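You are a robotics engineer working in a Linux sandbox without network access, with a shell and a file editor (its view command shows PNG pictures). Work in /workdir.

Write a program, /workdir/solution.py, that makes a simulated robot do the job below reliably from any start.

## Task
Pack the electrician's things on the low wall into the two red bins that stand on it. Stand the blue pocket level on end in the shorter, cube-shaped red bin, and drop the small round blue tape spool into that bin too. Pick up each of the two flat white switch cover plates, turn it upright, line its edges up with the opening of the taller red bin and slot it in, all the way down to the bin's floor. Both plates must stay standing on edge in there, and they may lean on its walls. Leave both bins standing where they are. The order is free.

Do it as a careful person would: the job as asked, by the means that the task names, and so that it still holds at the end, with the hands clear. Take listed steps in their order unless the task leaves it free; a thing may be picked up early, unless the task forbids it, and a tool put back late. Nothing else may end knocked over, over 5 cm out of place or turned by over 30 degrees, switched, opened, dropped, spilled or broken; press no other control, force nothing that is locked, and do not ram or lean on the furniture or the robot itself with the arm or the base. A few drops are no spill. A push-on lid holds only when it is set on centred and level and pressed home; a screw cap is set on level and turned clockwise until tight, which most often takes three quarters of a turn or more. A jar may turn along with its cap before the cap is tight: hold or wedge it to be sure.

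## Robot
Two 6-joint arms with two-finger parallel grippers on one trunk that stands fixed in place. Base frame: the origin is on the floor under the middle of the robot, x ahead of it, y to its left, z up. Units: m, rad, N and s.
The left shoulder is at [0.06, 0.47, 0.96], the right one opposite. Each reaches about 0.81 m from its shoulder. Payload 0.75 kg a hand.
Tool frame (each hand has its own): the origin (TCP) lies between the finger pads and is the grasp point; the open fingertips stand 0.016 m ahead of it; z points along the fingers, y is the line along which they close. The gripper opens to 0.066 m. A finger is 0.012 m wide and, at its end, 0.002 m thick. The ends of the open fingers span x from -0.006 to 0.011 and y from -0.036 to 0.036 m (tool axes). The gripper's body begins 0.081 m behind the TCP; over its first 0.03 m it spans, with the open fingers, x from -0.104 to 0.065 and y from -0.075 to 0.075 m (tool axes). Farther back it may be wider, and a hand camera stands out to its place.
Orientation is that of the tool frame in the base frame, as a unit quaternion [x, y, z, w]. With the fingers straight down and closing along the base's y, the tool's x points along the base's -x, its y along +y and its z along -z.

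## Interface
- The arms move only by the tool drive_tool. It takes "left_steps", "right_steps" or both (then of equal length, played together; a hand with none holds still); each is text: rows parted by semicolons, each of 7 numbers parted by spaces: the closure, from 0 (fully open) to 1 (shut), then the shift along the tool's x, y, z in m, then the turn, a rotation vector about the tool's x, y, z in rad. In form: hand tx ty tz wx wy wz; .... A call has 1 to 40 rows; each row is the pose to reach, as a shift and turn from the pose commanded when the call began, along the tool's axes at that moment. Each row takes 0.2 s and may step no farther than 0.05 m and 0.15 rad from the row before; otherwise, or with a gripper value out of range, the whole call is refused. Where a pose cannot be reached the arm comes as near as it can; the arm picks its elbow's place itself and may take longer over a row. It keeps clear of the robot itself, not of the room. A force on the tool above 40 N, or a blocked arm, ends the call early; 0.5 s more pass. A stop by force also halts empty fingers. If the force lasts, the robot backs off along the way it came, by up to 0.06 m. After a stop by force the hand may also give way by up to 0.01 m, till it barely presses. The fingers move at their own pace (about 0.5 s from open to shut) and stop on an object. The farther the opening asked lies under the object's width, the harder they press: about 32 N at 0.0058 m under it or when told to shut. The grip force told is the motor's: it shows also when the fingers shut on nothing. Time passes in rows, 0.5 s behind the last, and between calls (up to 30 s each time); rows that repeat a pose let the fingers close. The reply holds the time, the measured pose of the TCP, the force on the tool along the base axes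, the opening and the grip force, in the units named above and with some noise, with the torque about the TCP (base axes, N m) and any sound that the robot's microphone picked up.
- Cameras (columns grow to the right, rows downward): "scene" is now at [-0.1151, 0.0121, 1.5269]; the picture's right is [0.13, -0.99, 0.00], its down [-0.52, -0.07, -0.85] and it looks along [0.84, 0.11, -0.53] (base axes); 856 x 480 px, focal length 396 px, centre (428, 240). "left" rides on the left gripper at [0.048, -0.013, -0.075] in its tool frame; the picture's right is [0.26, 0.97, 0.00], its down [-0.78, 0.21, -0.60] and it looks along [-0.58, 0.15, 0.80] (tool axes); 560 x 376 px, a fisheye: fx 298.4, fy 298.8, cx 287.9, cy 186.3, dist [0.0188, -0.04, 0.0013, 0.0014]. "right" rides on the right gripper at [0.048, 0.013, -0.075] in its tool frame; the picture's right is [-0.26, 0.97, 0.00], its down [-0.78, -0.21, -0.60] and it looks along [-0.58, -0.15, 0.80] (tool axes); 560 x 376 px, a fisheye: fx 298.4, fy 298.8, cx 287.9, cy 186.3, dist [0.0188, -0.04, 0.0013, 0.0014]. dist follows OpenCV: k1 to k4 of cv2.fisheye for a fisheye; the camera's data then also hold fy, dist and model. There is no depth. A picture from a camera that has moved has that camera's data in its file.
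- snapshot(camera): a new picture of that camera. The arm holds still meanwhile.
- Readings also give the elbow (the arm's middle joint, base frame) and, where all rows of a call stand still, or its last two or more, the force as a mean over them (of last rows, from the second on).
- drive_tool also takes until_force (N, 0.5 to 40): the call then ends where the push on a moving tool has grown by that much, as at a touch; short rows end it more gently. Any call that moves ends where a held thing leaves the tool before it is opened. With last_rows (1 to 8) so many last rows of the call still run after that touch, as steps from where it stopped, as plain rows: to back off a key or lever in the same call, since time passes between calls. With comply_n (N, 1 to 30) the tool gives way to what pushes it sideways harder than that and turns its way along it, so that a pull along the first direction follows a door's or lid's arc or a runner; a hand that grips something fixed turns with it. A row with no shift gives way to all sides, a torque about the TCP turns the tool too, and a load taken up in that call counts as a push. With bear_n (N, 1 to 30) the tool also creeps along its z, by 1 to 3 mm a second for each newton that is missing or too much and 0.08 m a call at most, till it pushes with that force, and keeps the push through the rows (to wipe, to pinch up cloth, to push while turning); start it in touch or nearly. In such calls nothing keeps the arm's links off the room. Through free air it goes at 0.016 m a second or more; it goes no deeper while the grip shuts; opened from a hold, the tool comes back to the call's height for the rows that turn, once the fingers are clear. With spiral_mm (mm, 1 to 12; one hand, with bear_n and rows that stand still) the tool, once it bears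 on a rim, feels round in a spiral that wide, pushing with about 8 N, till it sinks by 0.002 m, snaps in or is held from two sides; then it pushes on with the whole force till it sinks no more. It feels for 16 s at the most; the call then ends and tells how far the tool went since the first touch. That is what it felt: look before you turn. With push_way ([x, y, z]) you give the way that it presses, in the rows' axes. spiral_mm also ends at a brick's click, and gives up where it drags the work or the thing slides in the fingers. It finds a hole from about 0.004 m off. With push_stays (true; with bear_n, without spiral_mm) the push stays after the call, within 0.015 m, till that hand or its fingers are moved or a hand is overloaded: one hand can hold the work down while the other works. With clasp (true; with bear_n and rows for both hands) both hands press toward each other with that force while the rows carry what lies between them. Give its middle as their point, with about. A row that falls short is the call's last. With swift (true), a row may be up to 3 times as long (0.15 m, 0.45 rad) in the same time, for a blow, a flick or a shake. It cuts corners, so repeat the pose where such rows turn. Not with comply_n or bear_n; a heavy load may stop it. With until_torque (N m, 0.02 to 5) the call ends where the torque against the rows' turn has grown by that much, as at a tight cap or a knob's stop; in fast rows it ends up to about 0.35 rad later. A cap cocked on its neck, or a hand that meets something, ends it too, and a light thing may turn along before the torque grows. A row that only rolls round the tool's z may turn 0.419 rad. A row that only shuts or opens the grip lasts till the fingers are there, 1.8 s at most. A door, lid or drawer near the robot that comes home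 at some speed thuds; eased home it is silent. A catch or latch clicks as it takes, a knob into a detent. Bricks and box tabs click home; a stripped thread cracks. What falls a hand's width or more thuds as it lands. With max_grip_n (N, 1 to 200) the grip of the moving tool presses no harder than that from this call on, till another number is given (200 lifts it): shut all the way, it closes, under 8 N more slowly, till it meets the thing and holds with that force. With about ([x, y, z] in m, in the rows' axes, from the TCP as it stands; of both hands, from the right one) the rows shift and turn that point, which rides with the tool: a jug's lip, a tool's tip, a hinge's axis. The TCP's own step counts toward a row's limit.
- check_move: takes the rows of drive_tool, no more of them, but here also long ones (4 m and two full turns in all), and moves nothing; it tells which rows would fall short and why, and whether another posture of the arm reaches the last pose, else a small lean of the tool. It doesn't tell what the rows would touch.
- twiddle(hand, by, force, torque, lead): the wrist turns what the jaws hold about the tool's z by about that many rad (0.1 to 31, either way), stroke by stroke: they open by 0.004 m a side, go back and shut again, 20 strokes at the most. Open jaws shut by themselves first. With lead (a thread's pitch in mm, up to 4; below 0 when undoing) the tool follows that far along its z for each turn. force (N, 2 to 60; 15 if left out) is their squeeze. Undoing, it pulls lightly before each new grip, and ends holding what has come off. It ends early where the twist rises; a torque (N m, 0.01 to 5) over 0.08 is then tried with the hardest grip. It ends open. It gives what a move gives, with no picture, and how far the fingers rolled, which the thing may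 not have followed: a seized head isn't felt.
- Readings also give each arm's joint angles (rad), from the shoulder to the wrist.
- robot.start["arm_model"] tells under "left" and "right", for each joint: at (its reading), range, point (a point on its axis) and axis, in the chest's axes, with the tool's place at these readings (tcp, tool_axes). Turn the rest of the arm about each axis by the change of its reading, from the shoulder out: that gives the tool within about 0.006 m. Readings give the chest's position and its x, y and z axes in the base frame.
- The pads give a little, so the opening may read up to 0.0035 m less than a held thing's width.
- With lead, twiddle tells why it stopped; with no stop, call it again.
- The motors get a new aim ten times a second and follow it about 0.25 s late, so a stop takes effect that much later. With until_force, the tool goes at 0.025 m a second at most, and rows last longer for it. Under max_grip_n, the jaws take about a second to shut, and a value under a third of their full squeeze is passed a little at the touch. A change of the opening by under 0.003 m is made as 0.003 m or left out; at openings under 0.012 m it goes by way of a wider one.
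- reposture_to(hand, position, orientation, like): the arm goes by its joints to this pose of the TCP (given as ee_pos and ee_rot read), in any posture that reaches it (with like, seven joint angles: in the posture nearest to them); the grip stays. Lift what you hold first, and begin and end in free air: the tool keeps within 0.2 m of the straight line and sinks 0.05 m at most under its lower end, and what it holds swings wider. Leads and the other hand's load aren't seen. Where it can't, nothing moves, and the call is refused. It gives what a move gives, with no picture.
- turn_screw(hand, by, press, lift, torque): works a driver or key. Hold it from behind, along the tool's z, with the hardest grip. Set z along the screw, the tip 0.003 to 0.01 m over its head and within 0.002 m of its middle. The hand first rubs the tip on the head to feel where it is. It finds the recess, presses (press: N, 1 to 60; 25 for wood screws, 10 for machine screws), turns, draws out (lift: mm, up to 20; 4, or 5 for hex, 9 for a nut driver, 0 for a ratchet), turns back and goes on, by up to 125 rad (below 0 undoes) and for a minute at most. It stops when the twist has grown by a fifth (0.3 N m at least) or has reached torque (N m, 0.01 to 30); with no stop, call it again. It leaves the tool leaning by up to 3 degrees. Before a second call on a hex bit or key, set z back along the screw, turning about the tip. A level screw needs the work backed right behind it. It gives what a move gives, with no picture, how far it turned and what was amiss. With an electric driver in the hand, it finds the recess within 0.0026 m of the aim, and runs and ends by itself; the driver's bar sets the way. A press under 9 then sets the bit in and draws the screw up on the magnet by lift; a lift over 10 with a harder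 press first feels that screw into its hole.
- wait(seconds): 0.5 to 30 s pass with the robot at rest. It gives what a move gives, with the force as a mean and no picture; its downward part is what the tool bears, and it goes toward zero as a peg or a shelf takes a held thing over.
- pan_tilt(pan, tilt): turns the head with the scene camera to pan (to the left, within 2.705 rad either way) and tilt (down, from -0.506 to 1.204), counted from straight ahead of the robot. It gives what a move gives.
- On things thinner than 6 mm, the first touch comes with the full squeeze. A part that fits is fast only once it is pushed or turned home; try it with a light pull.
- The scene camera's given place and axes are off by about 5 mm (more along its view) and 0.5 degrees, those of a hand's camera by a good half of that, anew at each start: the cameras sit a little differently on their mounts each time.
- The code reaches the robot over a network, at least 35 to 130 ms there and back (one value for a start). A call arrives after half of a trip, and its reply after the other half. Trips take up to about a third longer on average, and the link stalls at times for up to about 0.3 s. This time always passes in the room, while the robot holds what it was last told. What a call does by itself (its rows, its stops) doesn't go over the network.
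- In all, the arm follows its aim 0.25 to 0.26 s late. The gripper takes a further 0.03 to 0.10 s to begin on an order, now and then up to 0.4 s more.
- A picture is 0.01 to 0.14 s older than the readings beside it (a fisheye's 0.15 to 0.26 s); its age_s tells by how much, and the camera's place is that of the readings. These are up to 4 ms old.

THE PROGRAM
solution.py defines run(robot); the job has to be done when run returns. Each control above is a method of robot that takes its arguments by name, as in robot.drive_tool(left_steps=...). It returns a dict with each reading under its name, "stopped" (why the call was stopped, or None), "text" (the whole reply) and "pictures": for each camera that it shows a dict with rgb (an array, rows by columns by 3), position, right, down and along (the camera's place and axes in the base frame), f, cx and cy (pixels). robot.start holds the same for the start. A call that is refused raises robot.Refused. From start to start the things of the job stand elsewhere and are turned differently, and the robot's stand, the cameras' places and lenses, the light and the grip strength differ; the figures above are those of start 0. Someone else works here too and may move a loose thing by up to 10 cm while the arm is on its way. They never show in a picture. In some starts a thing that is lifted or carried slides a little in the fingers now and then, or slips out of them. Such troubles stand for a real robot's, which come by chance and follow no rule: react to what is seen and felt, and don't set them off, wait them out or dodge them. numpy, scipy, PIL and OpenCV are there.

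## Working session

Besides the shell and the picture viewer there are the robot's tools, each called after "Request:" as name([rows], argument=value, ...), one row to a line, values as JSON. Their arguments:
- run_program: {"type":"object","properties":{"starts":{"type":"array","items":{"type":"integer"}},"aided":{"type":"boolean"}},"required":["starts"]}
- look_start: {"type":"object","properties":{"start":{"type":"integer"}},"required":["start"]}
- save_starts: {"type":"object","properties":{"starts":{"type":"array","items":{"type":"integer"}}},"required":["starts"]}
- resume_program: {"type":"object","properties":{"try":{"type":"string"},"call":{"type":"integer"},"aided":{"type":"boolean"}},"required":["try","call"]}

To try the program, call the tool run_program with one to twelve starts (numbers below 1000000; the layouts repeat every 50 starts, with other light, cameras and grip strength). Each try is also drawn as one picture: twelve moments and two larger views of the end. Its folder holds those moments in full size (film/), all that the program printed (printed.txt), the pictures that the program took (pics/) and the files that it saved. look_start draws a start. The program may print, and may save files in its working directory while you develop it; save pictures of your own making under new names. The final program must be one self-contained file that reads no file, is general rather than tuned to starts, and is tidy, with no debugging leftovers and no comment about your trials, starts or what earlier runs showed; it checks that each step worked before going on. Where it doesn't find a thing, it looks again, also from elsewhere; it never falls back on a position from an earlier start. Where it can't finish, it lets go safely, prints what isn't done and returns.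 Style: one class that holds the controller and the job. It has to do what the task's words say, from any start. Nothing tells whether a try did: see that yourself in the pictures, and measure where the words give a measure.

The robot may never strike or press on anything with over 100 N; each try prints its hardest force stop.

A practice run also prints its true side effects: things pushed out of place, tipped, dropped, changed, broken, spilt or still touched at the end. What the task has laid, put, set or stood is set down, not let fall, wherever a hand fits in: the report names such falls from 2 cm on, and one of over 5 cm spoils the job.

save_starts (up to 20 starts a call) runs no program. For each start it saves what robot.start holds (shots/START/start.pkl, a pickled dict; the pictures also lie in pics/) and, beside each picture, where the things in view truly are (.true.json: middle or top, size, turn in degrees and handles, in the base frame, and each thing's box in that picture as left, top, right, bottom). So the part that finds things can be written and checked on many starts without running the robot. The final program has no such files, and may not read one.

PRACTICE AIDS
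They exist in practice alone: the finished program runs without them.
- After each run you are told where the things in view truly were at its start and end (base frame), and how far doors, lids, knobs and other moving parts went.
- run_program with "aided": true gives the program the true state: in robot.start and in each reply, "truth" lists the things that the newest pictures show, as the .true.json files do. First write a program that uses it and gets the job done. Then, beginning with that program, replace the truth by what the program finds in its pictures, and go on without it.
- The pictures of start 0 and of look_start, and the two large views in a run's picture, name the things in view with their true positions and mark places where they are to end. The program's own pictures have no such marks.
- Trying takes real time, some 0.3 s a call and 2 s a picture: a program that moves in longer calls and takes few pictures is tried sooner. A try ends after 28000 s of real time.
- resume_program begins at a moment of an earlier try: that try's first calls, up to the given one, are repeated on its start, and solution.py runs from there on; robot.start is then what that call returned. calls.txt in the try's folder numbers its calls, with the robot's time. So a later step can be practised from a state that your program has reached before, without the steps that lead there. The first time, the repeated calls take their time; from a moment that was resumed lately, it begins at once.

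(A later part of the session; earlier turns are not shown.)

```bash
cd /workdir/dev; cat p3_job.py
```

```text
    # ------------------------------------------------------------ planning

    def passage(self, hand, poses, gap, obstacles, needed, **notes):
        """Rates a path of the hand by its clearance and by the strain of the arm."""
        if not all(self.postures(hand, pose) for pose in poses):
            return None
        space = room(hand_model(hand, round(gap * 1000)), poses[::-1], obstacles, needed)
        entry = space > needed and self.entry(hand, poses)
        return entry and Record(hand=hand, poses=poses, gap=gap, clearance=space, q=entry.q, cost=entry.cost, **notes)

    def viewpoint(self, hand, target, slant, distance, swerve=0):
        """A posture whose camera looks down at a point from about that slant and distance."""
        obstacles, heading = self.obstacles(), heading_of(target - self.arms[hand].shoulder)
        model = hand_model(hand, round(FULL_GAP * 1000))

        def rate(choice, _):
            turned, slanted, roll, away = choice
            pose = (frame(target) @ pointing(heading + turned * DEG, slanted * DEG, roll * DEG)
                    @ frame(-Z * away, Y * 25 * DEG) @ frame(-CAMERA))
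            entry = self.entry(hand, [pose])
            return entry and Record(q=entry.q, cost=entry.cost, clearance=room(model, [pose], obstacles, limit=0.05))

        best = best_of(choices(costs((swerve - 25, swerve, swerve + 25), 0.0002, swerve),
                               costs(range(slant, slant + 50, 8), 0.0005, slant),
                               costs((0, -90, 90, -150, 150), 0.00001),
                               costs((distance - 0.03, distance, distance + 0.04), 0.1, distance)), rate, 0.05, 0.02)
        if not best:
            raise Setback(f"the {hand} hand finds no place to look from")
        return best.q

    def toward(self, hand, pose):
        """The level direction from a shoulder to a pose."""
        return unit((pose[:3, 3] - self.arms[hand].shoulder) * [1, 1, 0])

    def stand_off(self, hand, pose, shift):
        """A shifted tool pose that leans toward the robot as far as the arm's reach needs."""
        back, arm = np.cross(self.toward(hand, pose), Z), self.arms[hand]
        for lean in range(0, 21, 4):
            moved = frame(pose[:3, 3] + shift, back * lean * DEG) @ frame(-pose[:3, 3]) @ pose
            if np.linalg.norm(moved[:3, 3] - moved[:3, 2] * arm.palm - arm.shoulder) < 0.965 * (arm.upper + arm.fore):
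                break
        return moved

    def plan_standing(self, hand, grip):
        """How to lower the level, held like this, into a far corner of the cube bin."""
        obstacles, (length, width, thick) = self.obstacles(self.level), self.level.model.size
        floor = frame(Z * (BIN_FLOOR - self.cube.model.size[2] / 2))
        half = self.cube.model.size[0] / 2 - 0.005 - BIN_WALL - 0.005
        corners = {corner: 0.004 * (1 - unit(self.cube.pose[:3, :2] @ corner) @ self.toward(hand, self.cube.pose))
                   for corner in itertools.product((-1, 1), repeat=2)}

        def rate(choice, needed):
            corner, turn = choice
            foot = np.abs(spin(Z, turn * DEG)[:2, :2]) @ [width / 2, thick / 2]
            stand = floor @ frame((*(corner * (half - foot)), length / 2)) @ hanging(turn * DEG)
            path = [frame(Z * height) @ stand for height in (0.11, 0.07, 0.03, 0)]
            poses = [self.cube.pose @ pose @ inverse(grip) for pose in path]
            poses.append(poses[-1] @ frame(-Z * 0.06))
            return self.passage(hand, poses, width + 0.02, obstacles, needed, path=path)

        turns = {turn: 0.003 * (turn % 90 > 0) for turn in range(0, 360, 30)}
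        return best_of(choices(corners, turns), rate, 0.012, 0.003)

    def plan_level(self, hand):
        """A grip across the level, toward the end that will be its top."""
        obstacles = self.obstacles(self.level, wall=False)
        wall = placed(WALL, frame(-Z * 0.008) @ self.wall.pose)
        obstacles, standing = joined([obstacles, wall]), {}

        def rate(choice, needed):
            end, cant, up, tilt, roll = choice
            hold = frame((-up, 0, 0.0002 * abs(cant) - 0.003)) @ pointing(0, tilt * DEG, roll * DEG) @ frame(-FINGERTIP)
            grasp = self.level.pose @ spin(Z, end * DEG) @ spin(X, cant * DEG) @ hold
            poses = [self.stand_off(hand, grasp, -0.06 * grasp[:3, 2]), grasp]
            pick = self.passage(hand, poses, FULL_GAP, obstacles, needed, end=spin(Z, end * DEG))
            if pick and choice[2:] not in standing:
                standing[choice[2:]] = self.plan_standing(hand, inverse(hold))
            if pick and standing[choice[2:]]:
                pick.cost += 0.012 - standing[choice[2:]].score
                return pick
            return None

        return best_of(choices({0: 0, 180: 0}, costs((0, -6, 6, -12, 12), 0.0003),
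                               costs((0.015, 0.025, 0.035, 0.045, 0.06), 0.1, 0.025),
                               costs((0, 15, 30, 45), 0.00005, 30), {0: 0, 180: 0.003}), rate, 0.012, 0.003)

    def plan_hoist(self, hand):
        """How to raise the level till it has room to turn: flat and along the wall, where it would stay if it fell."""
        arm, grip, obstacles = self.arms[hand], self.level.pose, self.obstacles()
        body = joined([hand_model(hand, 32), placed(self.level.model.body, grip)])
        start = self.tool_at(hand, arm.goal)
        middle = carried(start, grip[:3, 3])
        askew = wrapped(math.pi / 2 - heading_of(start[:3, :3] @ grip[:3, 0]), math.pi)
        aside = self.wall.pose[0, 3] + WALL_WIDTH / 2 - middle[0]
        rise = WALL_TOP + self.cube.model.size[2] + 0.04 - middle[2]

        def rate(choice, _):
            along, *shares = choice
            lined_up = [frame(middle + X * aside * share + Y * along, Z * askew * share) @ frame(-middle) @ start
                        for share in shares]
            poses = [self.stand_off(hand, pose, Z * rise * part) for pose, part in zip(lined_up, (0.25, 1))]
            path = subdivided([start, *poses], 0.016, 0.1)[1:]
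            return self.trace(hand, path, arm.goal) and Record(poses=poses, clearance=room(body, path, obstacles))

        return best_of(choices(costs((0, -0.02, 0.02), 0.03), costs((1, 0.5, 0), 0.002, 1),
                               costs((1, 0.7, 0.4, 0), 0.006, 1)), rate, 0.012, 0.003)

    def plan_spool(self, hand, lying, least=0.003):
        """A grip across the middle of the spool's upper flange, with the spool lying at a pose."""
        wall = placed(WALL, frame(-Z * 0.009) @ self.wall.pose)
        obstacles = joined([self.obstacles(self.spool, wall=False), wall])
        heading = heading_of(lying[:3, 3] - self.arms[hand].shoulder)

        def rate(choice, needed):
            swerve, tilt = choice
            grasp = (frame(lying[:3, 3] - Z * 0.001, Z * (heading + swerve * DEG))
                     @ frame(X * 0.007 * math.tan(tilt * DEG)) @ pointing(0, tilt * DEG) @ frame(-FINGERTIP))
            poses = [self.stand_off(hand, grasp, -0.05 * grasp[:3, 2]), grasp]
            return self.passage(hand, poses, FULL_GAP, obstacles, needed, end=np.eye(4))

        return best_of(choices(costs(range(-75, 76, 15), 0.00003), costs((0, 10, 20, 30, 38, 45), 0.00008, 10)),
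                       rate, 0.01, least)

    def plan_laying(self, hand, insets, alongs, for_other=False):
        """How to lay the load on the wall, at the best of some places; if asked, within the other hand's reach.

        It is laid flat, or with one end first where the hand would else meet the wall.
        """
        load, things = self.held(hand), self.obstacles(wall=False)
        obstacles = joined([things, placed(WALL, frame(-Z * 0.009) @ self.wall.pose)])
        gap = min(FULL_GAP, self.reading[f"{hand}_finger_gap"] + 0.025)

        def rate(choice, needed):
            inset, along, swerve, tip = choice
            spot = np.array([self.wall.pose[0, 3] + inset, along, WALL_TOP + load.model.size[2] / 2])
            lying = frame(spot, Z * swerve * DEG) @ frame(turn=turn_of(load.lay_at))
            tipped = frame(spot, np.cross(Z, lying[:3, :3] @ load.pose[2, :3]) * tip * DEG) @ frame(-spot) @ lying
            tipped[2, 3] += WALL_TOP - placed(load.model.body, tipped).points[:, 2].min()
            down = tipped @ inverse(load.pose)
            poses = [self.stand_off(hand, down, Z * 0.04), down, self.stand_off(hand, down, -0.045 * down[:3, 2])]
            plan = self.passage(hand, poses, gap, obstacles, needed,
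                                path=[inverse(self.wall.pose) @ pose @ load.pose for pose in poses[:2]])
            pickup = plan and (self.plan_spool(other_hand(hand), frame(spot), needed) if for_other else plan)
            if pickup:
                plan.clearance = min(plan.clearance, pickup.clearance, room(load.model.body, [lying], things))
                plan.cost += pickup.cost
            return pickup and plan

        return best_of(choices(insets, alongs, costs(range(-45, 46, 15), 0.00002), costs((0, 25, 45), 0.0004)),
                       rate, 0.008, 0.002)

    def plan_carry(self, hand):
        """Where to bring the spool, low along the wall, before it rises to the cube bin's rim."""
        arm, grip, obstacles = self.arms[hand], self.spool.pose, self.obstacles()
        body = joined([hand_model(hand, 52), placed(self.spool.model.body, grip)])
        beside = self.place(self.spool)[1, 3] - self.cube.pose[1, 3]

        def rate(choice, _):
            away, swerve = choice
            spot = np.array([self.wall.pose[0, 3] + WALL_WIDTH / 2, self.cube.pose[1, 3] + math.copysign(away, beside),
                             WALL_TOP + 0.04])
            turn = pointing(heading_of(spot - arm.shoulder) + swerve * DEG, math.acos(min(1.0, abs(grip[2, 2]))))
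            pose = frame(spot - turn[:3, :3] @ grip[:3, 3]) @ turn
            q = self.posture(hand, pose, arm.goal)
            return q is not None and Record(q=q, clearance=room(body, [pose], obstacles, limit=0.03),
                                            cost=self.strain(hand, q))

        aways = costs([away for away in (0.12, 0.14, 0.16, 0.19) if away < abs(beside) - 0.04], 0.1)
        return best_of(choices(aways, costs(range(-45, 46, 15), 0.00003)), rate, 0.03, 0.012)

    def plan_drop(self, hand):
        """How to bring the spool as far down into the cube bin as the fingers fit, beside the level."""
        obstacles, grip = self.obstacles(), self.spool.pose
        held_tilt = math.acos(min(1.0, abs(grip[2, 2]))) / DEG
        rim = self.cube.pose[:3, 3] + Z * self.cube.model.size[2] / 2
        away = unit((rim - self.level.pose[:3, 3]) * [1, 1, 0]) if self.level.packed else np.zeros(3)
        heading = heading_of(self.toward(hand, self.cube.pose))

        def rate(choice, needed):
            swerve, tilt, aside, depth = choice
            spot = rim + away * aside - Z * depth
            turn = pointing(heading + swerve * DEG, tilt * DEG)
            poses = [frame(spot + Z * up - turn[:3, :3] @ grip[:3, 3]) @ turn for up in (depth + 0.035, 0.015, 0)]
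            plan = self.passage(hand, poses, 0.06, obstacles, needed,
                                path=[inverse(self.cube.pose) @ pose @ grip for pose in poses])
            if plan:
                fall = [frame(spot), frame((*spot[:2], WALL_TOP + 0.03))]
                plan.clearance = min(plan.clearance, room(self.spool.model.body, fall, obstacles) + 0.002)
            return plan

        return best_of(choices(costs(range(-60, 61, 15), 0.00001), costs((0, 10, 20, 30, 40), 0.00004, held_tilt),
                               costs((0.004, 0.009, 0.014, 0.019), 0.05, 0.014),
                               costs((0.03, 0.022, 0.014, 0.006, -0.002, -0.012), 0.15, 0.03)), rate, 0.006, 0.002)

    @staticmethod
    def plate_holds():
        """The tool on a plate's end, turned in its plane and with the camera looking along it; each with a cost.

        A grip beyond the middle lets the fingers deeper into the bin, one before it lengthens the reach.
        """
        holds = []
        for angle, beyond, depth, cost in ((0, 0, 0.015, 0), (15, 0.008, 0.015, 0.0003),
                                           (30, 0.016, 0.015, 0.0006), (45, 0.024, 0.015, 0.0009),
                                           (60, 0.024, 0.015, 0.0012), (55, 0, 0.013, 0.002),
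                                           (55, -0.018, 0.012, 0.003), (70, -0.018, 0.012, 0.004)):
            tip = frame((depth - MODELS["plate"].size[0] / 2, beyond, 0))
            holds.append((cost, tip @ pointing(angle * DEG, math.pi / 2, math.pi / 2) @ frame(-FINGERTIP)))
        return holds

    def slotted(self, turn, aside, height=0.0, lean=0.0):
        """A plate on edge in the tall bin, in the bin's frame: turned, set aside, raised and leaning."""
        foot = frame(Z * (BIN_FLOOR - self.tall.model.size[2] / 2), Z * turn) @ frame(Y * aside, -X * lean)
        return foot @ frame(Z * (height + MODELS["plate"].size[0] / 2)) @ hanging(0)

    def plan_slotting(self, hand, plate, holds):
        """How to lower a plate into the tall bin, for the best of some holds (each with its cost).

        The plate is let go upright and near the middle, where its foot won't skid whichever
        wall it may come to lean on. On the way in it keeps well clear of the other plate,
        and it leans toward the robot as far as the reach needs.
        """
        tall, length = self.tall, plate.model.size[0]
        depth = tall.model.size[2] - BIN_FLOOR
        back = tall.pose[:3, :3].T @ np.cross(self.toward(hand, tall.pose), Z)
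        obstacles, walls = self.obstacles(plate), placed(tall.model.body, tall.pose)
        first = next((other for other in self.plates if other.packed), None)
        taken = first and placed(solid(first.model.skins[0] * [1, 1.3, 1]), first.pose)
        landing = 0.03 if first and slant_of(first.pose) > 30 * DEG else 0.005

        def on_the_way(turn, aside, drop, tip, height):
            share = min(1.0, (height - drop) / (depth - drop))
            if first:
                beside = carried(spin(Z, -turn) @ first.inside, X * length / 2)[1]
                aside += share * (math.copysign(0.019, aside - beside) - aside)
            tip *= DEG * share ** 1.7
            pose = self.slotted(turn, aside, height + 0.035 * math.sin(tip))
            pivot = carried(pose, X * (length - np.clip(depth - height, 0, length)) / 2)
            return frame(pivot, back * tip) @ frame(-pivot) @ pose

        def plate_room(pose):
            """The room to the walls, which may guide the plate deep in the bin, and to the other plate."""
            body = placed(plate.model.body, tall.pose @ pose)
            return (clearance(body, walls, 0.02) + 0.0035 * ramp(pose[2, 3], 0.06, 0.01),
                    clearance(body, taken, 0.02) if first else 0.02)

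        def way_in(hold, stand, drop, tip, needed):
            heights = depth + 0.014, *np.linspace(depth - 0.012, drop, 5)
            path = [on_the_way(*stand, drop, tip, height) for height in heights]
            plan = self.passage(hand, [tall.pose @ pose @ hold for pose in path], PLATE_GAP, obstacles, needed,
                                path=path, hold=hold, stand=stand)
            if plan:
                plan.clearance = min(plan.clearance, *footings[stand], *(min(plate_room(pose)) for pose in path[:-1]))
                plan.cost += tip * 0.00003
            return plan

        def rate(choice, needed):
            stand, k, drop = choice
            last = tall.pose @ self.slotted(*stand, drop) @ holds[k][1]
            if min(footings[stand]) <= needed or not self.passage(hand, [last], PLATE_GAP, obstacles, needed):
                return None
            return best_of([(tip * 0.00003, tip) for tip in (0, 8, 16, 24, 32)],
                           partial(way_in, holds[k][1], stand, drop), 0.005, needed)

        turns = {(quarters * 90 + skew) * DEG: 0.003 * (quarters % 2) + 0.00003 * skew ** 2
                 for quarters, skew in itertools.product(range(4), (0, -4, 4, -7, 7))
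                 if spin(Z, quarters * math.pi / 2)[:3, 0] @ np.cross(Z, back) > -0.5}
        asides = costs(np.arange(-0.028, 0.029, 0.002), 0.3) if first else {-0.003: 0, 0.003: 0}
        footings = {stand: plate_room(self.slotted(*stand, landing)) for stand in itertools.product(turns, asides)}
        stands = {stand: cost + max(0, 0.0065 - footings[stand][1]) for cost, stand in choices(turns, asides)
                  if min(footings[stand]) > 0.0015}
        drops = {drop: 0.1 * drop + 4 * drop ** 2
                 for drop in (0.001, 0.006, 0.011, 0.016, 0.021, 0.026, 0.032, 0.038, 0.044) if drop > landing - 0.01}
        return best_of(choices(stands, dict(enumerate(cost for cost, _ in holds)), drops), rate, 0.005, 0.0015)

    def beside_bin(self, hand, slotting, headings):
        """A posture like a slotting's first, but low over the wall beside the bin, at the best of some headings."""
        start, obstacles = slotting.poses[0], self.obstacles()
        middle, model = inverse(slotting.hold)[:3, 3], hand_model(hand, round(PLATE_GAP * 1000))

        def rate(choice, _):
            away, height, heading = choice
            spot = (self.wall.pose[0, 3] + WALL_WIDTH / 2, self.tall.pose[1, 3] - away, WALL_TOP + height)
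            turn = (heading - 90) * DEG - heading_of(start[:3, 1])
            pose = frame(spot, Z * turn) @ frame(turn=turn_of(start)) @ frame(-middle)
            q = self.posture(hand, pose, slotting.q)
            return q is not None and Record(q=q, clearance=room(model, [pose], obstacles, limit=0.04),
                                            cost=0.002 * np.abs(q - slotting.q)[3:].sum() + self.strain(hand, q))

        best = best_of(choices(costs((0.15, 0.18, 0.21), 0.1, 0.21), costs((0.105, 0.14, 0.2), 0.1, 0.105), headings),
                       rate, 0.04, 0.01)
        if not best:
            raise Setback(f"the {hand} hand finds no room beside the tall bin")
        return best.q

    def plan_pickup(self, hand, plate, lying, hold, needed=0.004):
        """How to pinch a plate, lying at a pose, by an end that stands out over the wall's edge."""
        obstacles, plans = self.obstacles(plate), []
        for end in (spin(Z, 0), spin(Z, math.pi), spin(X, math.pi), spin(Y, math.pi)):
            grasp = frame(Z * 0.001) @ lying @ end @ hold
            if grasp[0, 2] > 0.4 and grasp[0, 3] < self.wall.pose[0, 3]:
                before = grasp @ frame(-Z * 0.045)
                poses = [frame(Z * 0.04) @ before, before, grasp]
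                plans.append(self.passage(hand, poses, 0.036, obstacles, needed, end=end))
        return max(filter(None, plans), key=lambda plan: min(plan.clearance, 0.008) - plan.cost, default=None)

    def plan_stroke(self, hand, plate, start, finish, needed=0.002):
        """How to set both fingertips on a plate to slide it from one pose to another."""
        obstacles, turn = self.obstacles(plate, wall=False), apart(start, finish)[1]
        half = plate.model.size / 2

        def rate(choice, needed):
            skew, gap, along, flip, tilt = choice
            touch = frame((along, 0, half[2]), Z * (skew + flip) * DEG)
            if np.any(np.abs(carried(touch, np.outer((-gap / 2, gap / 2), Y))[:, :2]) > half[:2] - 0.009):
                return None
            hold = touch @ pointing(0, tilt * DEG) @ frame(-FINGERTIP - X * 0.005 * (tilt > 0))
            poses = [between(start, finish, share) @ hold for share in (0, 0.5, 1)]
            above = [self.stand_off(hand, pose, Z * 0.04) for pose in poses[::2]]
            return self.passage(hand, [above[0], *poses, above[1]], gap, obstacles, needed, hold=hold)

        return best_of(choices(costs((90, 70, 110, 50, 130, 25, 155, 0), 0.00002, 90),
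                               {FULL_GAP: 0, 0.044: 0.001 + 0.004 * turn},
                               costs((0, -0.012, 0.012, -0.025, 0.025), 0.1), {0: 0, 180: 0},
                               costs((0, 15, 30, 42), 0.00005)), rate, 0.01, needed)

    def plan_sliding(self, hand, plate, hold):
        """The first of the strokes that bring a plate to where it can be pinched."""
        obstacles, start = self.obstacles(plate, wall=False), plate.pose
        yaw, (x, y, z) = heading_of(start[:3, 0]), start[:3, 3]
        cramped = min(0.0, clearance(placed(plate.model.body, start), obstacles) - 0.005)

        @lru_cache(maxsize=None)
        def pickup(inset, shift, heading):
            lying = frame((self.wall.pose[0, 3] + inset, y + shift, z), Z * heading * DEG)
            return self.plan_pickup(hand, plate, lying, hold)

        @lru_cache(maxsize=None)
        def stroke(a, b):
            return self.plan_stroke(hand, plate, frame((*a[:2], z), Z * a[2]), frame((*b[:2], z), Z * b[2]))

        def rate(choice, needed):
            inset, shift, heading, way, shift_first = choice
            turn = wrapped(heading * DEG - yaw, math.pi)
            turn -= way * math.copysign(math.pi, turn)
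            goal = np.array([self.wall.pose[0, 3] + inset, y + shift, yaw + turn])
            stops = [np.array([x, y, yaw])] + [np.array([(x + goal[0]) / 2, y + shift, yaw])] * shift_first
            stops += list(np.linspace(stops[-1], goal, math.ceil(abs(turn) / (42 * DEG) + 1e-6) + 1)[1:])
            poses = [frame((*stop[:2], z), Z * stop[2]) for stop in stops]
            plan = pickup(inset, shift, heading)
            if not plan or plan.clearance <= needed:
                return None
            sweep = room(plate.model.body, subdivided(poses, 0.012, 0.15)[1:], obstacles, limit=0.01)
            space = min(plan.clearance, 0.0075 + (sweep - cramped / 2) / 2)
            strokes = []
            for a, b in zip(stops, stops[1:]):
                strokes.append(space > needed and stroke(tuple(a.round(4)), tuple(b.round(4))))
                if not strokes[-1]:
                    return None
                space = min(space, strokes[-1].clearance)
            return Record(**{**vars(strokes[0]), "clearance": space, "cost": plan.cost}, finish=poses[1])

        candidates = choices({0.026: 0, 0.022: 0.0007, 0.018: 0.002},
                             costs((0, -0.008, 0.008, -0.016, 0.016, -0.03, 0.03, -0.05, 0.05), 0.03),
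                             {heading: 0 for heading in range(-50, 51, 10)}, {0: 0, 1: 0}, {0: 0, 1: 0.001})
        turns = {(heading, way): abs(way * math.pi - abs(wrapped(heading * DEG - yaw, math.pi)))
                 for heading in range(-50, 51, 10) for way in (0, 1)}
        return best_of([(cost + 0.0015 * turns[choice[2:4]], choice) for cost, choice in candidates], rate, 0.01, 0.003)
```

```bash
cd /workdir/dev; sed -n 1,290p p4_exec.py
```

```text
    # ------------------------------------------------------------ keeping track of things

    def park(self, hand):
        if np.abs(self.parking(hand) - self.arms[hand].goal).max() > 0.2:
            self.travel(hand, self.parking(hand))

    def loose(self):
        return [thing for thing in self.things.values() if thing.model and not thing.holder and not thing.packed]

    def survey(self):
        """Finds the things that aren't where they were thought to be: with the head, then with the hands."""
        missing = self.loose()
        for thing in missing:
            if thing.pose is not None:
                thing.was_at = thing.pose
        for pan, tilt in HEAD_TURNS:
            self.order("pan_tilt", pan=pan, tilt=tilt)
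            view = self.take("scene")
            if self.wall.pose is None:
                self.find_wall(view)
            report = self.fit(view).report
            missing = self.find(view, [thing for thing in missing if thing.pose is None or (
                report[thing.name].worst < 0.4 if report[thing.name].shown > 12 else thing.missed)])
            if all(thing.searches > 1 for thing in missing):
                break
        if (pan, tilt) != HEAD_TURNS[0]:
            self.order("pan_tilt", pan=HEAD_TURNS[0][0], tilt=HEAD_TURNS[0][1])
        self.fence_off()
        for hand in HANDS:
            self.search(hand, [thing for thing in missing if thing.pose is None and thing.searches < 2])
        for thing in self.loose():
            thing.searches = 0 if thing.pose is not None else thing.searches + 1
            if thing.pose is not None and thing.was_at is not None:
                if thing.model.colour == "red":
                    self.carry_contents(thing)
                if thing.missed and apart(thing.pose, thing.was_at)[0] < 0.008:
                    thing.least -= 0.05
                    if thing.missed in HANDS and not self.held(thing.missed):
                        self.distrust(thing.missed)
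            thing.missed = None
        self.fence_off()

    def search(self, hand, missing):
        """Looks along the wall for things with a hand's camera."""
        if not missing or self.held(hand):
            return
        for share in (0.9, 0.5, 0.1):
            spot = carried(self.wall.pose, np.array([WALL_WIDTH / 2, share * self.arms[hand].shoulder[1], 0]))
            with suppress(Setback):
                self.travel(hand, self.viewpoint(hand, spot, 15, 0.33))
                missing = self.find(self.take(hand), missing)
            if not missing:
                break
        self.park(hand)

    def carry_contents(self, vessel):
        """What is packed goes along with a bin that has been found anew."""
        period = math.pi if vessel is self.tall else math.pi / 2
        turn = heading_of(vessel.pose[:3, 0]) - heading_of(vessel.was_at[:3, 0])
        vessel.pose = vessel.pose @ spin(Z, wrapped(turn, period) - turn)
        for thing in self.plates if vessel is self.tall else [self.level]:
            if thing.packed:
                self.stow(thing, thing.inside)

    def stow(self, thing, inside):
        """Notes where a thing stands in its bin."""
        thing.packed, thing.inside = True, inside
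        self.put(thing, self.bin_for(thing).pose @ inside, [0] * 6)

    def bin_for(self, thing):
        return self.cube if thing.model.colour == "blue" else self.tall

    def play(self, thing):
        """How far a thing may have shifted and turned unnoticed: in the fingers, or on the wall."""
        if thing.holder:
            return [0.005, 0.0007, 0.005, 1 * DEG, 6 * DEG, 1 * DEG]
        return [0.007, 0.007, 0, 0, 0, 5 * DEG]

    def reconsider(self, view, thing, seen):
        """Starts a thing afresh if it fits the picture well nearby; tells whether it does.

        A hand's camera sees the plate in its fingers edge-on, which isn't enough to place it anew.
        """
        if thing.holder == view.camera and thing.model is MODELS["plate"]:
            return False
        pose, covariance = thing.pose, self.covariance.copy()
        if thing.holder:
            guesses = [pose @ frame(X * shift) for shift in (-0.015, 0.015, -0.035, 0.035)]
            widest = 6 if thing is self.level else 2
            guesses += [spin(Y, k * 16 * DEG) @ pose for k in range(-widest, widest + 1) if k]
        else:
            guesses = [frame(0.015 * way) @ pose for way in (X, -X, Y, -Y)]
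        best = self.choose(view, thing, [pose, *guesses], self.play(thing))
        better = best.match * best.shown > 1.15 * seen.match * seen.shown
        stayed = not thing.holder and apart(pose, best.pose)[0] < 0.008
        if best.worst > (0.65 if thing.holder else 0.55) and (better or stayed):
            return True
        thing.pose, self.covariance = pose, covariance
        return False

    def confirm(self, camera, *things, trusting=False):
        return self.bear_out(self.take(camera), things, trusting)

    def bear_out(self, view, things, trusting=False):
        """Makes sure by a picture that the things are about where they are thought to be."""
        for thing in things:
            if thing.holder and not self.gripping(thing.holder):
                raise Setback(f"the {thing.name} has slipped out of the fingers")
            if thing.holder:
                self.blur(thing.slot, np.multiply(self.play(thing), 0.2))
        report = self.fit(view).report
        for thing in things:
            seen = report[thing.name]
            if seen.shown < 13 or thing.holder and (trusting or thing is self.spool):
                continue
            if seen.worst > (0.6 if thing.holder else thing.least) or self.reconsider(view, thing, seen):
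                continue
            if not thing.holder:
                thing.missed = view.camera
                raise Setback(f"the {thing.name} isn't where it was")
            if view.camera == thing.holder and seen.worst < 0.4 and seen.match < 0.6:
                seen = self.fit(self.take("scene")).report[thing.name]
                if seen.worst < 0.6 or seen.shown < 13:
                    raise Setback(f"the {thing.name} has turned in the fingers")
        return self.absorb(view)

    def gripping(self, hand):
        return self.reading[f"{hand}_finger_gap"] > 0.002

    def peer(self, hand, vessel):
        """Looks into a bin from above; gives the picture with a grid of rays through the opening."""
        self.set_gap(hand, FULL_GAP)
        self.travel(hand, self.viewpoint(hand, vessel.pose[:3, 3] + Z * 0.04, 0, 0.18))
        view = self.confirm(hand, vessel)
        camera, steps = self.poses_in(view, self.state)[0], np.linspace(-0.46, 0.46, 80)
        spots = carried(vessel.pose, np.array(list(itertools.product(steps, steps, [0.5]))) * vessel.model.size)
        pixels = project(view.lens, camera, spots).reshape(len(steps), len(steps), 2)
        return Record(view=view, eye=camera[:3, 3], rays=unit(spots - camera[:3, 3]),
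                      free=sampled(view.free, pixels) > 0.99, rgb=sampled(cv2.blur(view.image, (2, 2)), pixels))

    def calibrate(self, hand, *things):
        """Looks at things from two sides, which tells how far the arm is off its readings."""
        arm = self.arms[hand]
        if arm.calibrated:
            return
        middle = np.mean([thing.pose[:3, 3] for thing in things], axis=0)
        self.set_gap(hand, FULL_GAP)
        self.travel(hand, self.viewpoint(hand, middle, 30, 0.28, -10 * arm.side))
        self.look(hand)
        self.travel(hand, self.viewpoint(hand, middle, 5, 0.24, 15 * arm.side))
        view = self.take(hand)
        if any(thing is self.tall for thing in things):
            self.choose(view, self.tall, [self.tall.pose, self.tall.pose @ spin(Z, math.pi / 2)], self.play(self.tall))
        self.bear_out(view, things)
        arm.calibrated = True

    def take_turn(self, hand):
        """Gets the other arm out of the way."""
        self.park(other_hand(hand))

    # ------------------------------------------------------------ picking up and setting down

    def arrive(self, hand, make_plan, *things, second_look=False):
        """Goes to the start of a plan, and plans again till a look from there bears the plan out."""
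        for _ in range(4):
            plan = make_plan()
            if not plan:
                raise Setback(f"the {hand} hand finds no way to reach the {things[0].name}")
            before = [thing.pose for thing in things]
            if not self.held(hand) and self.arms[hand].gap != plan.gap:
                self.set_gap(hand, plan.gap)
            self.travel(hand, plan.q)
            self.confirm(hand, *things)
            if second_look:
                self.confirm("scene", things[-1])
            changes = np.array([apart(pose, thing.pose) for pose, thing in zip(before, things)])
            if np.all(changes < (0.005, 4 * DEG)):
                plan.relative = [inverse(before[0]) @ pose for pose in plan.poses]
                return plan
        raise Setback(f"the {things[0].name} doesn't stay put")

    def back_out(self, hand):
        """Leaves a tight place by the way noted for it; if that is out of reach, upward from the shoulder."""
        arm = self.arms[hand]
        path = subdivided([self.tool_at(hand, arm.goal), *arm.way_out], 0.016, 0.1)
        if arm.way_out and not self.trace(hand, path, arm.goal):
            arm.way_out = [self.tool_at(hand, arm.goal - [0, lift, 0, 0, 0, 0]) for lift in (0.04, 0.08, 0.12)]
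        while arm.way_out:
            self.follow(hand, arm.way_out[:1], 0.06)
            del arm.way_out[0]

    def pick(self, hand, thing, make_plan):
        """Takes hold of a thing by a plan, looking on the way in, and lifts it."""
        camera = "scene" if thing.model is MODELS["plate"] else hand
        plan = self.arrive(hand, make_plan, thing, second_look=camera != hand)
        *approach, grasp = plan.relative
        self.arms[hand].way_out, thing.touched = plan.poses[-2::-1], True
        for stops, speed in (([*approach, between(approach[-1], grasp, 0.55)], 0.08), ([grasp], 0.04)):
            before = thing.pose
            self.follow(hand, [thing.pose @ stop for stop in stops], speed)
            self.confirm(camera, thing)
            if apart(before, thing.pose)[0] > 0.005:
                raise Setback(f"the {thing.name} has shifted")
        self.settle(hand, 0.003)
        for force in thing.model.squeezes:
            with suppress(Setback):  # A slide from the spool's flange onto its core stops the call.
                self.set_gap(hand, 0, max_grip_n=force)
        if not thing.model.grips[0] < self.reading[f"{hand}_finger_gap"] < thing.model.grips[1]:
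            self.set_gap(hand, plan.gap)
            raise Setback(f"the fingers didn't close on the {thing.name}")
        thing.lay_at = thing.pose @ plan.end
        self.put(thing, self.seated(thing, inverse(self.tool(hand)) @ thing.lay_at),
                 [0.002, 0.0005, 0.002, 1 * DEG, 3 * DEG, 1 * DEG], hand)
        self.arms[hand].way_out = []
        self.follow(hand, [self.stand_off(hand, self.tool(hand), Z * 0.035)], 0.05)
        self.confirm(camera, thing)

    def seated(self, thing, pose):
        """A thing's pose in the hand once the fingers have squared it and centred it."""
        faces = pose[:3, 2 if thing.model is MODELS["plate"] else 1]
        if thing is self.spool:
            faces = unit(Y - pose[1, 2] * pose[:3, 2])
        squared = frame(turn=np.cross(faces * np.sign(faces[1]), Y)) @ pose
        return frame(-Y * squared[1, 3]) @ squared

    def lower(self, hand, target, path, looks=(), feel=0.0):
        """Takes the load along a path in a target's frame, looking before some of its stops.

        With feel it goes up to that much further, till the arm falls behind its aim because
        the load stands. An arm that stays behind well before the end has met something.
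        """
        load, arm, end = self.held(hand), self.arms[hand], path[-1][2, 3]
        if feel:
            path = path[:-1] + [frame(Z * height) @ path[-1] for height in np.arange(0.012, -feel - 0.001, -0.004)]
        for k, stop in enumerate(path):
            if k in looks:
                self.confirm(hand, target, load, trusting=load is not self.level)
            arm.way_out.insert(0, self.tool_at(hand, arm.goal))
            goal = target.pose @ stop @ inverse(load.pose)
            self.follow(hand, [goal], 0.05)
            if stop[2, 3] > end + 0.01:
                self.settle(hand, 0.0038)
            behind = self.tool(hand)[2, 3] - goal[2, 3]
            left = behind + stop[2, 3] - end
            if behind > 0.007:
                self.follow(hand, [frame(Z * (behind - 0.003)) @ goal], 0.05)
                if left > 0.025:
                    raise Setback(f"the {load.name} has met something on its way down")
            if behind > 0.0038 and left < 0.025:
                return

    def release(self, hand, gap):
        """Opens the fingers; the load is then a thing of the room again."""
        load = self.held(hand)
        pose = self.place(load)
        self.set_gap(hand, gap)
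        self.put(load, pose, [0.003] * 3 + [2 * DEG] * 3)
        return load

    def put_in(self, hand, plan, looks, feel=0.0):
        """Lowers the load into a bin and lets go. One that slips out on the way down is looked for in the bin, too."""
        try:
            self.lower(hand, self.bin_for(self.held(hand)), plan.path, looks, feel)
        except Setback:
            if self.gripping(hand):
                raise
        self.stow(self.release(hand, plan.gap), plan.path[-1])

    def lay_down(self, hand, *places, **options):
        """Lays the load on the wall, at the best of some places."""
        load = self.held(hand)
        plan = self.arrive(hand, lambda: self.plan_laying(hand, *places, **options), load)
        self.lower(hand, self.wall, plan.path)
        self.release(hand, plan.gap)
        spot = (*load.pose[:2, 3], WALL_TOP + load.model.size[2] / 2)
        self.put(load, frame(spot, Z * heading_of(load.pose[:3, 0])), self.play(load))
        self.arms[hand].way_out = plan.poses[-1:]
        self.back_out(hand)
        self.confirm(hand, load)

    def put_back(self, hand):
        """Lays a load that can't be packed now down about where it was picked up."""
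        x, y = self.held(hand).lay_at[:2, 3]
        self.lay_down(hand, costs((0.022, 0.03, 0.042, 0.056, 0.07), 0.05, x - self.wall.pose[0, 3]),
                      costs(y + np.array([0, -0.015, 0.015, -0.04, 0.04, -0.08, 0.08]), 0.05, y))

    # ------------------------------------------------------------ the level and the spool

    def pack_level(self):
```

```bash
cd /workdir/dev; sed -n 291,580p p4_exec.py; cat p5_run.py; cat build.sh; cat off.py; cat ed.py
```

```text
        hand, level, cube = "left", self.level, self.cube
        self.take_turn(hand)
        if not level.packed:
            self.calibrate(hand, level, cube)
            if not level.holder:
                if level.touched:
                    self.find_side(hand)
                self.pick(hand, level, lambda: self.plan_level(hand))
                if hoist := self.plan_hoist(hand):
                    self.follow(hand, hoist.poses, 0.1)
            plan = self.arrive(hand, lambda: self.plan_standing(hand, level.pose), cube, level, second_look=True)
            self.put_in(hand, plan, (2, 3), feel=0.016)
            self.arms[hand].way_out = [self.stand_off(hand, self.tool(hand), -0.06 * self.tool(hand)[:3, 2])]
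            self.back_out(hand)
        self.find_standing(self.peer(hand, cube).view)

    def find_side(self, hand):
        """Finds out which of its sides the level lies on, once it has been handled."""
        level, found = self.level, []
        x, y, heading = *level.pose[:2, 3], heading_of(level.pose[:3, 0])
        self.travel(hand, self.viewpoint(hand, level.pose[:3, 3], 5, 0.2))
        view = self.take(hand)
        for level.model in MODELS["level"], MODELS["level on its side"]:
            lying = frame((x, y, WALL_TOP + level.model.size[2] / 2), Z * heading)
            found.append((self.try_pose(view, level, lying, self.play(level)), level.model))
        best, level.model = max(found, key=lambda pair: pair[0].score)
        self.put(level, best.pose, self.play(level))
        self.absorb(view)

    def find_standing(self, view):
        """Makes sure that the level is in the cube bin, and finds out how it stands there."""
        level, cube, spread = self.level, self.cube, [0.003, 0.003, 0.001] + [3 * DEG] * 3
        stood, length = cube.pose @ level.inside, level.model.size[0]
        if self.choose(view, level, [stood], spread).match < 0.5:
            foot = np.array([*carried(stood, X * length / 2)[:2], WALL_TOP + BIN_FLOOR])
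            guesses = [stood]
            for heading, roll in itertools.product(np.arange(0, 360, 20) * DEG, (0, math.pi / 2)):
                way, spot = cube.pose[:3, :2].T @ spin(Z, heading)[:3, 0], carried(inverse(cube.pose), foot)[:2]
                reach = np.min((cube.model.size[:2] / 2 - 0.016 - spot * np.sign(way)) / (np.abs(way) + 1e-6))
                guesses.append(frame(foot, Z * heading) @ spin(Y, math.atan2(reach, cube.model.size[2]))
                               @ frame(Z * length / 2) @ hanging(roll))
            if self.choose(view, level, guesses, spread).match < 0.4:
                level.packed, level.done, level.pose = False, False, None
                raise Setback("the level isn't seen in the cube bin")
        level.inside = inverse(cube.pose) @ level.pose

    def relay_spool(self):
        """The right hand moves the spool to where the left one reaches it."""
        hand, spool = "right", self.spool
        self.take_turn(hand)
        self.calibrate(hand, *[thing for thing in (self.tall, spool) if thing.pose is not None and not thing.holder])
        if not spool.holder:
            self.pick(hand, spool, lambda: self.plan_spool(hand, spool.pose))
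        self.lay_down(hand, costs((0.04, 0.055), 0.05, 0.055), costs(np.arange(-0.04, 0.13, 0.02), 0.01, 0.06),
                      for_other=True)

    def pack_spool(self):
        hand, spool, cube = "left", self.spool, self.cube
        if spool.holder == "right" or not (spool.holder or spool.packed or self.plan_spool(hand, spool.pose)):
            self.relay_spool()
        self.take_turn(hand)
        if not spool.packed:
            self.calibrate(hand, cube)
            if not spool.holder:
                self.pick(hand, spool, lambda: self.plan_spool(hand, spool.pose))
                if carry := self.plan_carry(hand):
                    self.travel(hand, carry.q)
            self.put_in(hand, self.arrive(hand, lambda: self.plan_drop(hand), cube, spool), (2,))
            spool.pose = None
            self.back_out(hand)
        inside = self.peer(hand, cube)
        if self.level.packed:
            self.find_standing(inside.view)
            beside = np.isinf(first_hit(placed(self.level.model.body, self.level.pose), inside.eye, inside.rays, 0.004))
            inside.free &= beside.reshape(inside.free.shape)
        if np.mean(inside.free & (tinge("blue", cv2.blur(inside.rgb, (3, 3))) > 0)) < 0.012:
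            spool.packed = False
            raise Setback("the spool isn't seen in the cube bin")

    # ------------------------------------------------------------ the plates

    def stroke(self, hand, plate, hold, press):
        """Slides a plate under two fingertips, one stroke of the way to where it can be pinched.

        The fingertips aim lower than the plate's face by press. Gives the angle by which the plate fell short.
        """
        plan = self.arrive(hand, lambda: self.plan_sliding(hand, plate, hold), plate)
        self.arms[hand].way_out = plan.poses[:1]
        self.follow(hand, [frame(Z * 0.008) @ plate.pose @ plan.hold])
        self.confirm(hand, plate)
        self.follow(hand, [frame(-Z * press) @ plate.pose @ plan.hold], 0.025)
        self.confirm(hand, plate)
        start, grip = plate.pose, inverse(plate.pose) @ self.tool(hand)
        grip = frame((*grip[:2, 3], plan.hold[2, 3] - press)) @ frame(turn=turn_of(grip))
        self.arms[hand].way_out = [self.stand_off(hand, plan.finish @ grip, Z * (0.04 + press))]
        self.follow(hand, [between(start, plan.finish, share) @ grip for share in np.linspace(0, 1, 6)[1:]], 0.05)
        self.back_out(hand)
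        view = self.take(hand)
        guesses = [frame(plan.finish[:3, 3], turn_of(between(start, plan.finish, share)))
                   for share in (1, 0.8, 0.55, 0.3)]
        if self.choose(view, plate, guesses + [start], self.play(plate)).worst < 0.5:
            plate.missed = hand
            raise Setback(f"the {plate.name} didn't slide as planned")
        self.absorb(view)
        return apart(plate.pose, plan.finish)[1]

    def fetch_plate(self, hand, plate):
        """Slides a plate's end out over the wall's edge and pinches it there."""
        slotting = self.plan_slotting(hand, plate, self.holds)
        if not slotting:
            raise Setback(f"no way found to slot the {plate.name} in")
        plate.hold, press = slotting.hold, 0.006
        for _ in range(10):
            if self.plan_pickup(hand, plate, plate.pose, plate.hold):
                return self.pick(hand, plate, lambda: self.plan_pickup(hand, plate, plate.pose, plate.hold, 0.002))
            if self.stroke(hand, plate, plate.hold, press) > 12 * DEG:
                press = min(0.01, press + 0.002)
        raise Setback(f"the {plate.name} doesn't get to the wall's edge")

    def turn_upright(self, hand, plate):
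        """Turns a plate upright well beside its bin. If it has shifted in the fingers, the head finds out how."""
        slotting = self.plan_slotting(hand, plate, [(0, inverse(plate.pose))])
        if not slotting:
            self.holds = [(cost + 0.003 * (hold is plate.hold), hold) for cost, hold in self.holds]
            self.put_back(hand)
            raise Setback(f"the {plate.name} can't be slotted in as it is held")
        self.travel(hand, self.beside_bin(hand, slotting, costs(range(-60, 106, 15), 0.00002, 15)))
        view = self.take(hand)
        self.blur(plate.slot, np.multiply(self.play(plate), 0.2))
        if not self.gripping(hand) or self.fit(view).report[plate.name].worst > 0.6:
            self.bear_out(view, [plate])
            return
        guesses = [spin(Y, angle * DEG) @ frame(Z * out) @ plate.pose
                   for angle in range(-96, 97, 16) for out in (0, 0.01)]
        for heading in (55, 80, 30):
            headings = costs((heading - 12, heading, heading + 12), 0.0003, heading)
            self.travel(hand, self.beside_bin(hand, slotting, headings))
            view, before = self.take("scene"), plate.pose
            seen = self.choose(view, plate, guesses, self.play(plate))
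            if seen.worst < 0.7 or seen.shown < 14:
                plate.pose = before
                continue
            self.absorb(view)
            if seen.shown > 18:
                return

    def pack_plate(self, plate):
        hand, tall = "right", self.tall
        self.take_turn(hand)
        if not plate.packed:
            self.calibrate(hand, tall, plate)
            if not plate.holder:
                self.fetch_plate(hand, plate)
            self.turn_upright(hand, plate)
            plan = self.arrive(hand, lambda: self.plan_slotting(hand, plate, [(0, inverse(plate.pose))]), tall, plate,
                               second_look=True)
            self.put_in(hand, plan, (2, 4))
            plate.stand = plan.stand
            above = self.stand_off(hand, self.tool(hand), Z * 0.055)
            self.arms[hand].way_out = [above, self.stand_off(hand, above, Z * 0.01 - 0.04 * self.toward(hand, above))]
            self.back_out(hand)
        self.find_slotted(self.peer(hand, tall), plate)

    def find_slotted(self, inside, plate):
        """Makes sure that a plate is in the tall bin, and finds out how it has come to rest.

        Its likely poses are drawn and compared with what the picture shows beyond the plate before it.
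        """
        tall, half, (turn, aside) = self.tall, plate.model.size / 2, plate.stand
        earlier = [other.inside for other in self.plates if other.packed and other is not plate]
        walls = first_hit(placed(tall.model.body, tall.pose), inside.eye, inside.rays)
        top = abs(spin(Z, turn)[:2, 1] @ tall.model.size[:2]) / 2 - BIN_WALL - 1.3 * half[2]

        def detail(picture):
            picture = picture.reshape(inside.free.shape)
            return ((cv2.GaussianBlur(picture, None, 0.8) - cv2.GaussianBlur(picture, None, 4)) * inside.free).ravel()

        def drawn(poses):
            """How plates would look: fading downward, with a dark slot, and with a light or a dark top edge."""
            pictures, nearest = np.zeros((2, len(walls))), walls
            for pose in poses:
                hit = first_hit(placed(plate.model.body, tall.pose @ pose), inside.eye, inside.rays)
                spots = carried(inverse(tall.pose @ pose), inside.eye + np.minimum(hit, 1)[:, None] * inside.rays)
                slot = np.all(np.abs(spots[:, :2]) < (0.008, 0.004), axis=1)
                shades = 1 - np.outer((0, 0.7), spots[:, 0] < 0.0001 - half[0])
                pictures = np.where(hit < nearest, (0.62 - 7 * spots[:, 0] - 1.3 * slot) * shades, pictures)
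                nearest = np.minimum(nearest, hit)
            return np.array([detail(picture) for picture in pictures])

        def resting(foot, side, skew, layer):
            tilt = abs(side) * math.asin((side * (top - 2.1 * half[2] * layer) - foot) / (2 * half[0]))
            return self.slotted(turn + skew * DEG, foot, lean=tilt)

        known = drawn(earlier)
        explain = np.linalg.pinv(known)

        def novel(details):
            return unit(details - details @ explain @ known)

        seen = novel(detail(np.sqrt(inside.rgb[..., 1])))
        ways = costs((-3, 0, 3), 0.002), costs(range(len(earlier) + 1), 0)
        outcomes = choices(costs(aside + np.linspace(-0.015, 0.015, 13), 3, aside), costs((-1, 0, 1), 0.04), *ways)
        for side in (-1, 1):
            outcomes += choices({side * (0.004 - top): 0.03, side * (0.009 - top): 0.03}, {side: 0}, *ways)
        poses = [(cost, resting(*choice)) for cost, choice in outcomes]
        score, best = max(((np.max(novel(drawn([*earlier, pose])) @ seen) - cost, pose) for cost, pose in poses
                           if all(apart(pose, other)[0] > 0.004 for other in earlier)), key=lambda pair: pair[0])
        rgb = cv2.blur(inside.rgb, (3, 3))
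        if score < 0.11 or np.mean(inside.free & (rgb[..., 1] > 0.55 * (rgb[..., 0] + 5))) < 0.02:
            plate.packed, plate.pose = False, None
            raise Setback(f"the {plate.name} isn't seen in the tall bin")
        self.stow(plate, best)

    # ------------------------------------------------------------ the job

    def prepare(self):
        for hand in HANDS:
            self.swing(hand, self.parking(hand))
            self.sight_fingers(hand)
        self.survey()

    def recover(self):
        """Gets the hands out of tight places and finds out where the things are."""
        self.order("wait", seconds=1.0)
        for hand in HANDS:
            load = self.held(hand)
            if load and not self.gripping(hand):
                load.pose = load.holder = None
            if self.held(hand) and not self.arms[hand].way_out and self.place(load)[2, 3] < WALL_TOP + 0.22:
                self.arms[hand].way_out = [self.stand_off(hand, self.tool(hand), Z * 0.02)]
            self.back_out(hand)
            if not self.held(hand):
                if self.arms[hand].gap == 0:
                    self.set_gap(hand, FULL_GAP)
                self.park(hand)
        self.survey()
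        if any(self.held(hand) and self.bin_for(self.held(hand)).pose is None for hand in HANDS):
            self.clear_hands()
            self.survey()

    def persist(self, step, tries):
        """Tries a step till it works, looking at everything afresh after each setback."""
        for _ in range(tries):
            try:
                if self.upset and self.wall.pose is not None:
                    self.recover()
                self.upset = False
                step()
                return
            except (Setback, self.robot.Refused) as setback:
                print(f"Setback: {setback}")
                self.upset = True

    def pack(self, thing):
        for needed in (self.bin_for(thing), thing):
            if needed.pose is None and not needed.packed:
                raise Setback(f"the {needed.name} isn't found")
        if thing is self.level:
            self.pack_level()
        elif thing is self.spool:
            self.pack_spool()
        else:
            self.pack_plate(thing)
        thing.done = True

    def empty_hands(self):
        for hand in HANDS:
            if self.held(hand):
                self.put_back(hand)

    def clear_hands(self):
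        self.empty_hands()
        for hand in HANDS:
            self.park(hand)

    def work(self):
        """The level goes in before the spool, which would lie in its way; of the plates, the one nearer to the bin."""
        self.persist(self.prepare, 3)
        for last_round in (False, True):
            plates = sorted(self.plates, key=lambda plate: math.inf if plate.pose is None else -plate.pose[1, 3])
            for thing in (self.level, self.spool, *plates):
                if not thing.done and (thing is not self.spool or self.level.done or last_round):
                    self.persist(partial(self.pack, thing), 5)
                    self.persist(self.empty_hands, 3)
        self.persist(self.clear_hands, 3)
        for thing in (self.level, self.spool, *self.plates):
            if not (thing.done and thing.packed):
                print(f"Not done: the {thing.name} isn't packed.")
            elif thing is not self.spool and slant_of(thing.pose) > 30 * DEG:
                print(f"The {thing.name} is in its bin, but has come to lean by over 30 degrees.")


def run(robot):
    Packer(robot).work()
#!/bin/bash
cd /workdir/dev
if [ "$1" = final ]; then cat p1_base.py p2_ctrl.py p3_job.py p4_exec.py p5_run.py > ../solution.py
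else cat p1_base.py p2_ctrl.py p3_job.py p4_exec.py devtools.py harness.py $1 > ../solution.py; fi
python3 -m py_compile ../solution.py && wc -l ../solution.py
import pickle,sys,json,copy
exec(open('/workdir/dev/p1_base.py').read()+open('/workdir/dev/p2_ctrl.py').read()+open('/workdir/dev/p3_job.py').read()+open('/workdir/dev/p4_exec.py').read()+open('/workdir/dev/devtools.py').read())
np.set_printoptions(precision=2,suppress=True,linewidth=200)
class Fake:
    Refused=Exception
    def __init__(s,st): s.start=st
def load(run):
    import glob
    L=pickle.load(open(glob.glob(f'/workdir/runs/{run}'+('' if 'start' in run else '*')+'/log.pkl')[0],'rb'))
    for r in L['views']:
        r['view'].image=r['view'].image.astype(np.float32); r['view'].free=r['view'].free.astype(np.float32)
    return L
def restore(L,r):
    P=Packer(Fake(L['start'])); P.reading=r['reading']; P.state=r['state'].copy(); P.covariance=r['cov'].copy()
    for k,(p,h) in r['things'].items(): P.things[k].pose=p; P.things[k].holder=h
    return P
def truthlist(v): return v.truth if isinstance(v.truth,list) else (v.truth or {}).get('things',[])
def at(run,n):
    L=run if isinstance(run,dict) else load(run); r=[r for r in L['views'] if r['n']==n][0]; P=restore(L,r); v=r['view']; P.angles=v.joints
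    for k,x in r.get('extra',{}).items(): P.things[k].packed=x['packed']; P.things[k].inside=x['inside']; P.things[k].stand=x['stand']
    for h in HANDS: P.arms[h].goal=v.joints[h]
    first=[q for q in L['views'] if q['n']>3][0]
    ys=[placed(P.things[k].model.body,p).points[:,1] for k,(p,h) in first['things'].items() if p is not None and k!='wall' and not h]
    P.span=(min(y.min() for y in ys),max(y.max() for y in ys))
    P.fence_off()
    return P,v
def sub(f,old,new,count=1):
    s=open(f).read(); assert old in s,(f,old); open(f,'w').write(s.replace(old,new,count))
def cut(f,a,b,new):
    s=open(f).read(); i=s.index(a); j=s.index(b,i) if b else len(s); open(f,'w').write(s[:i]+new+s[j:])
```

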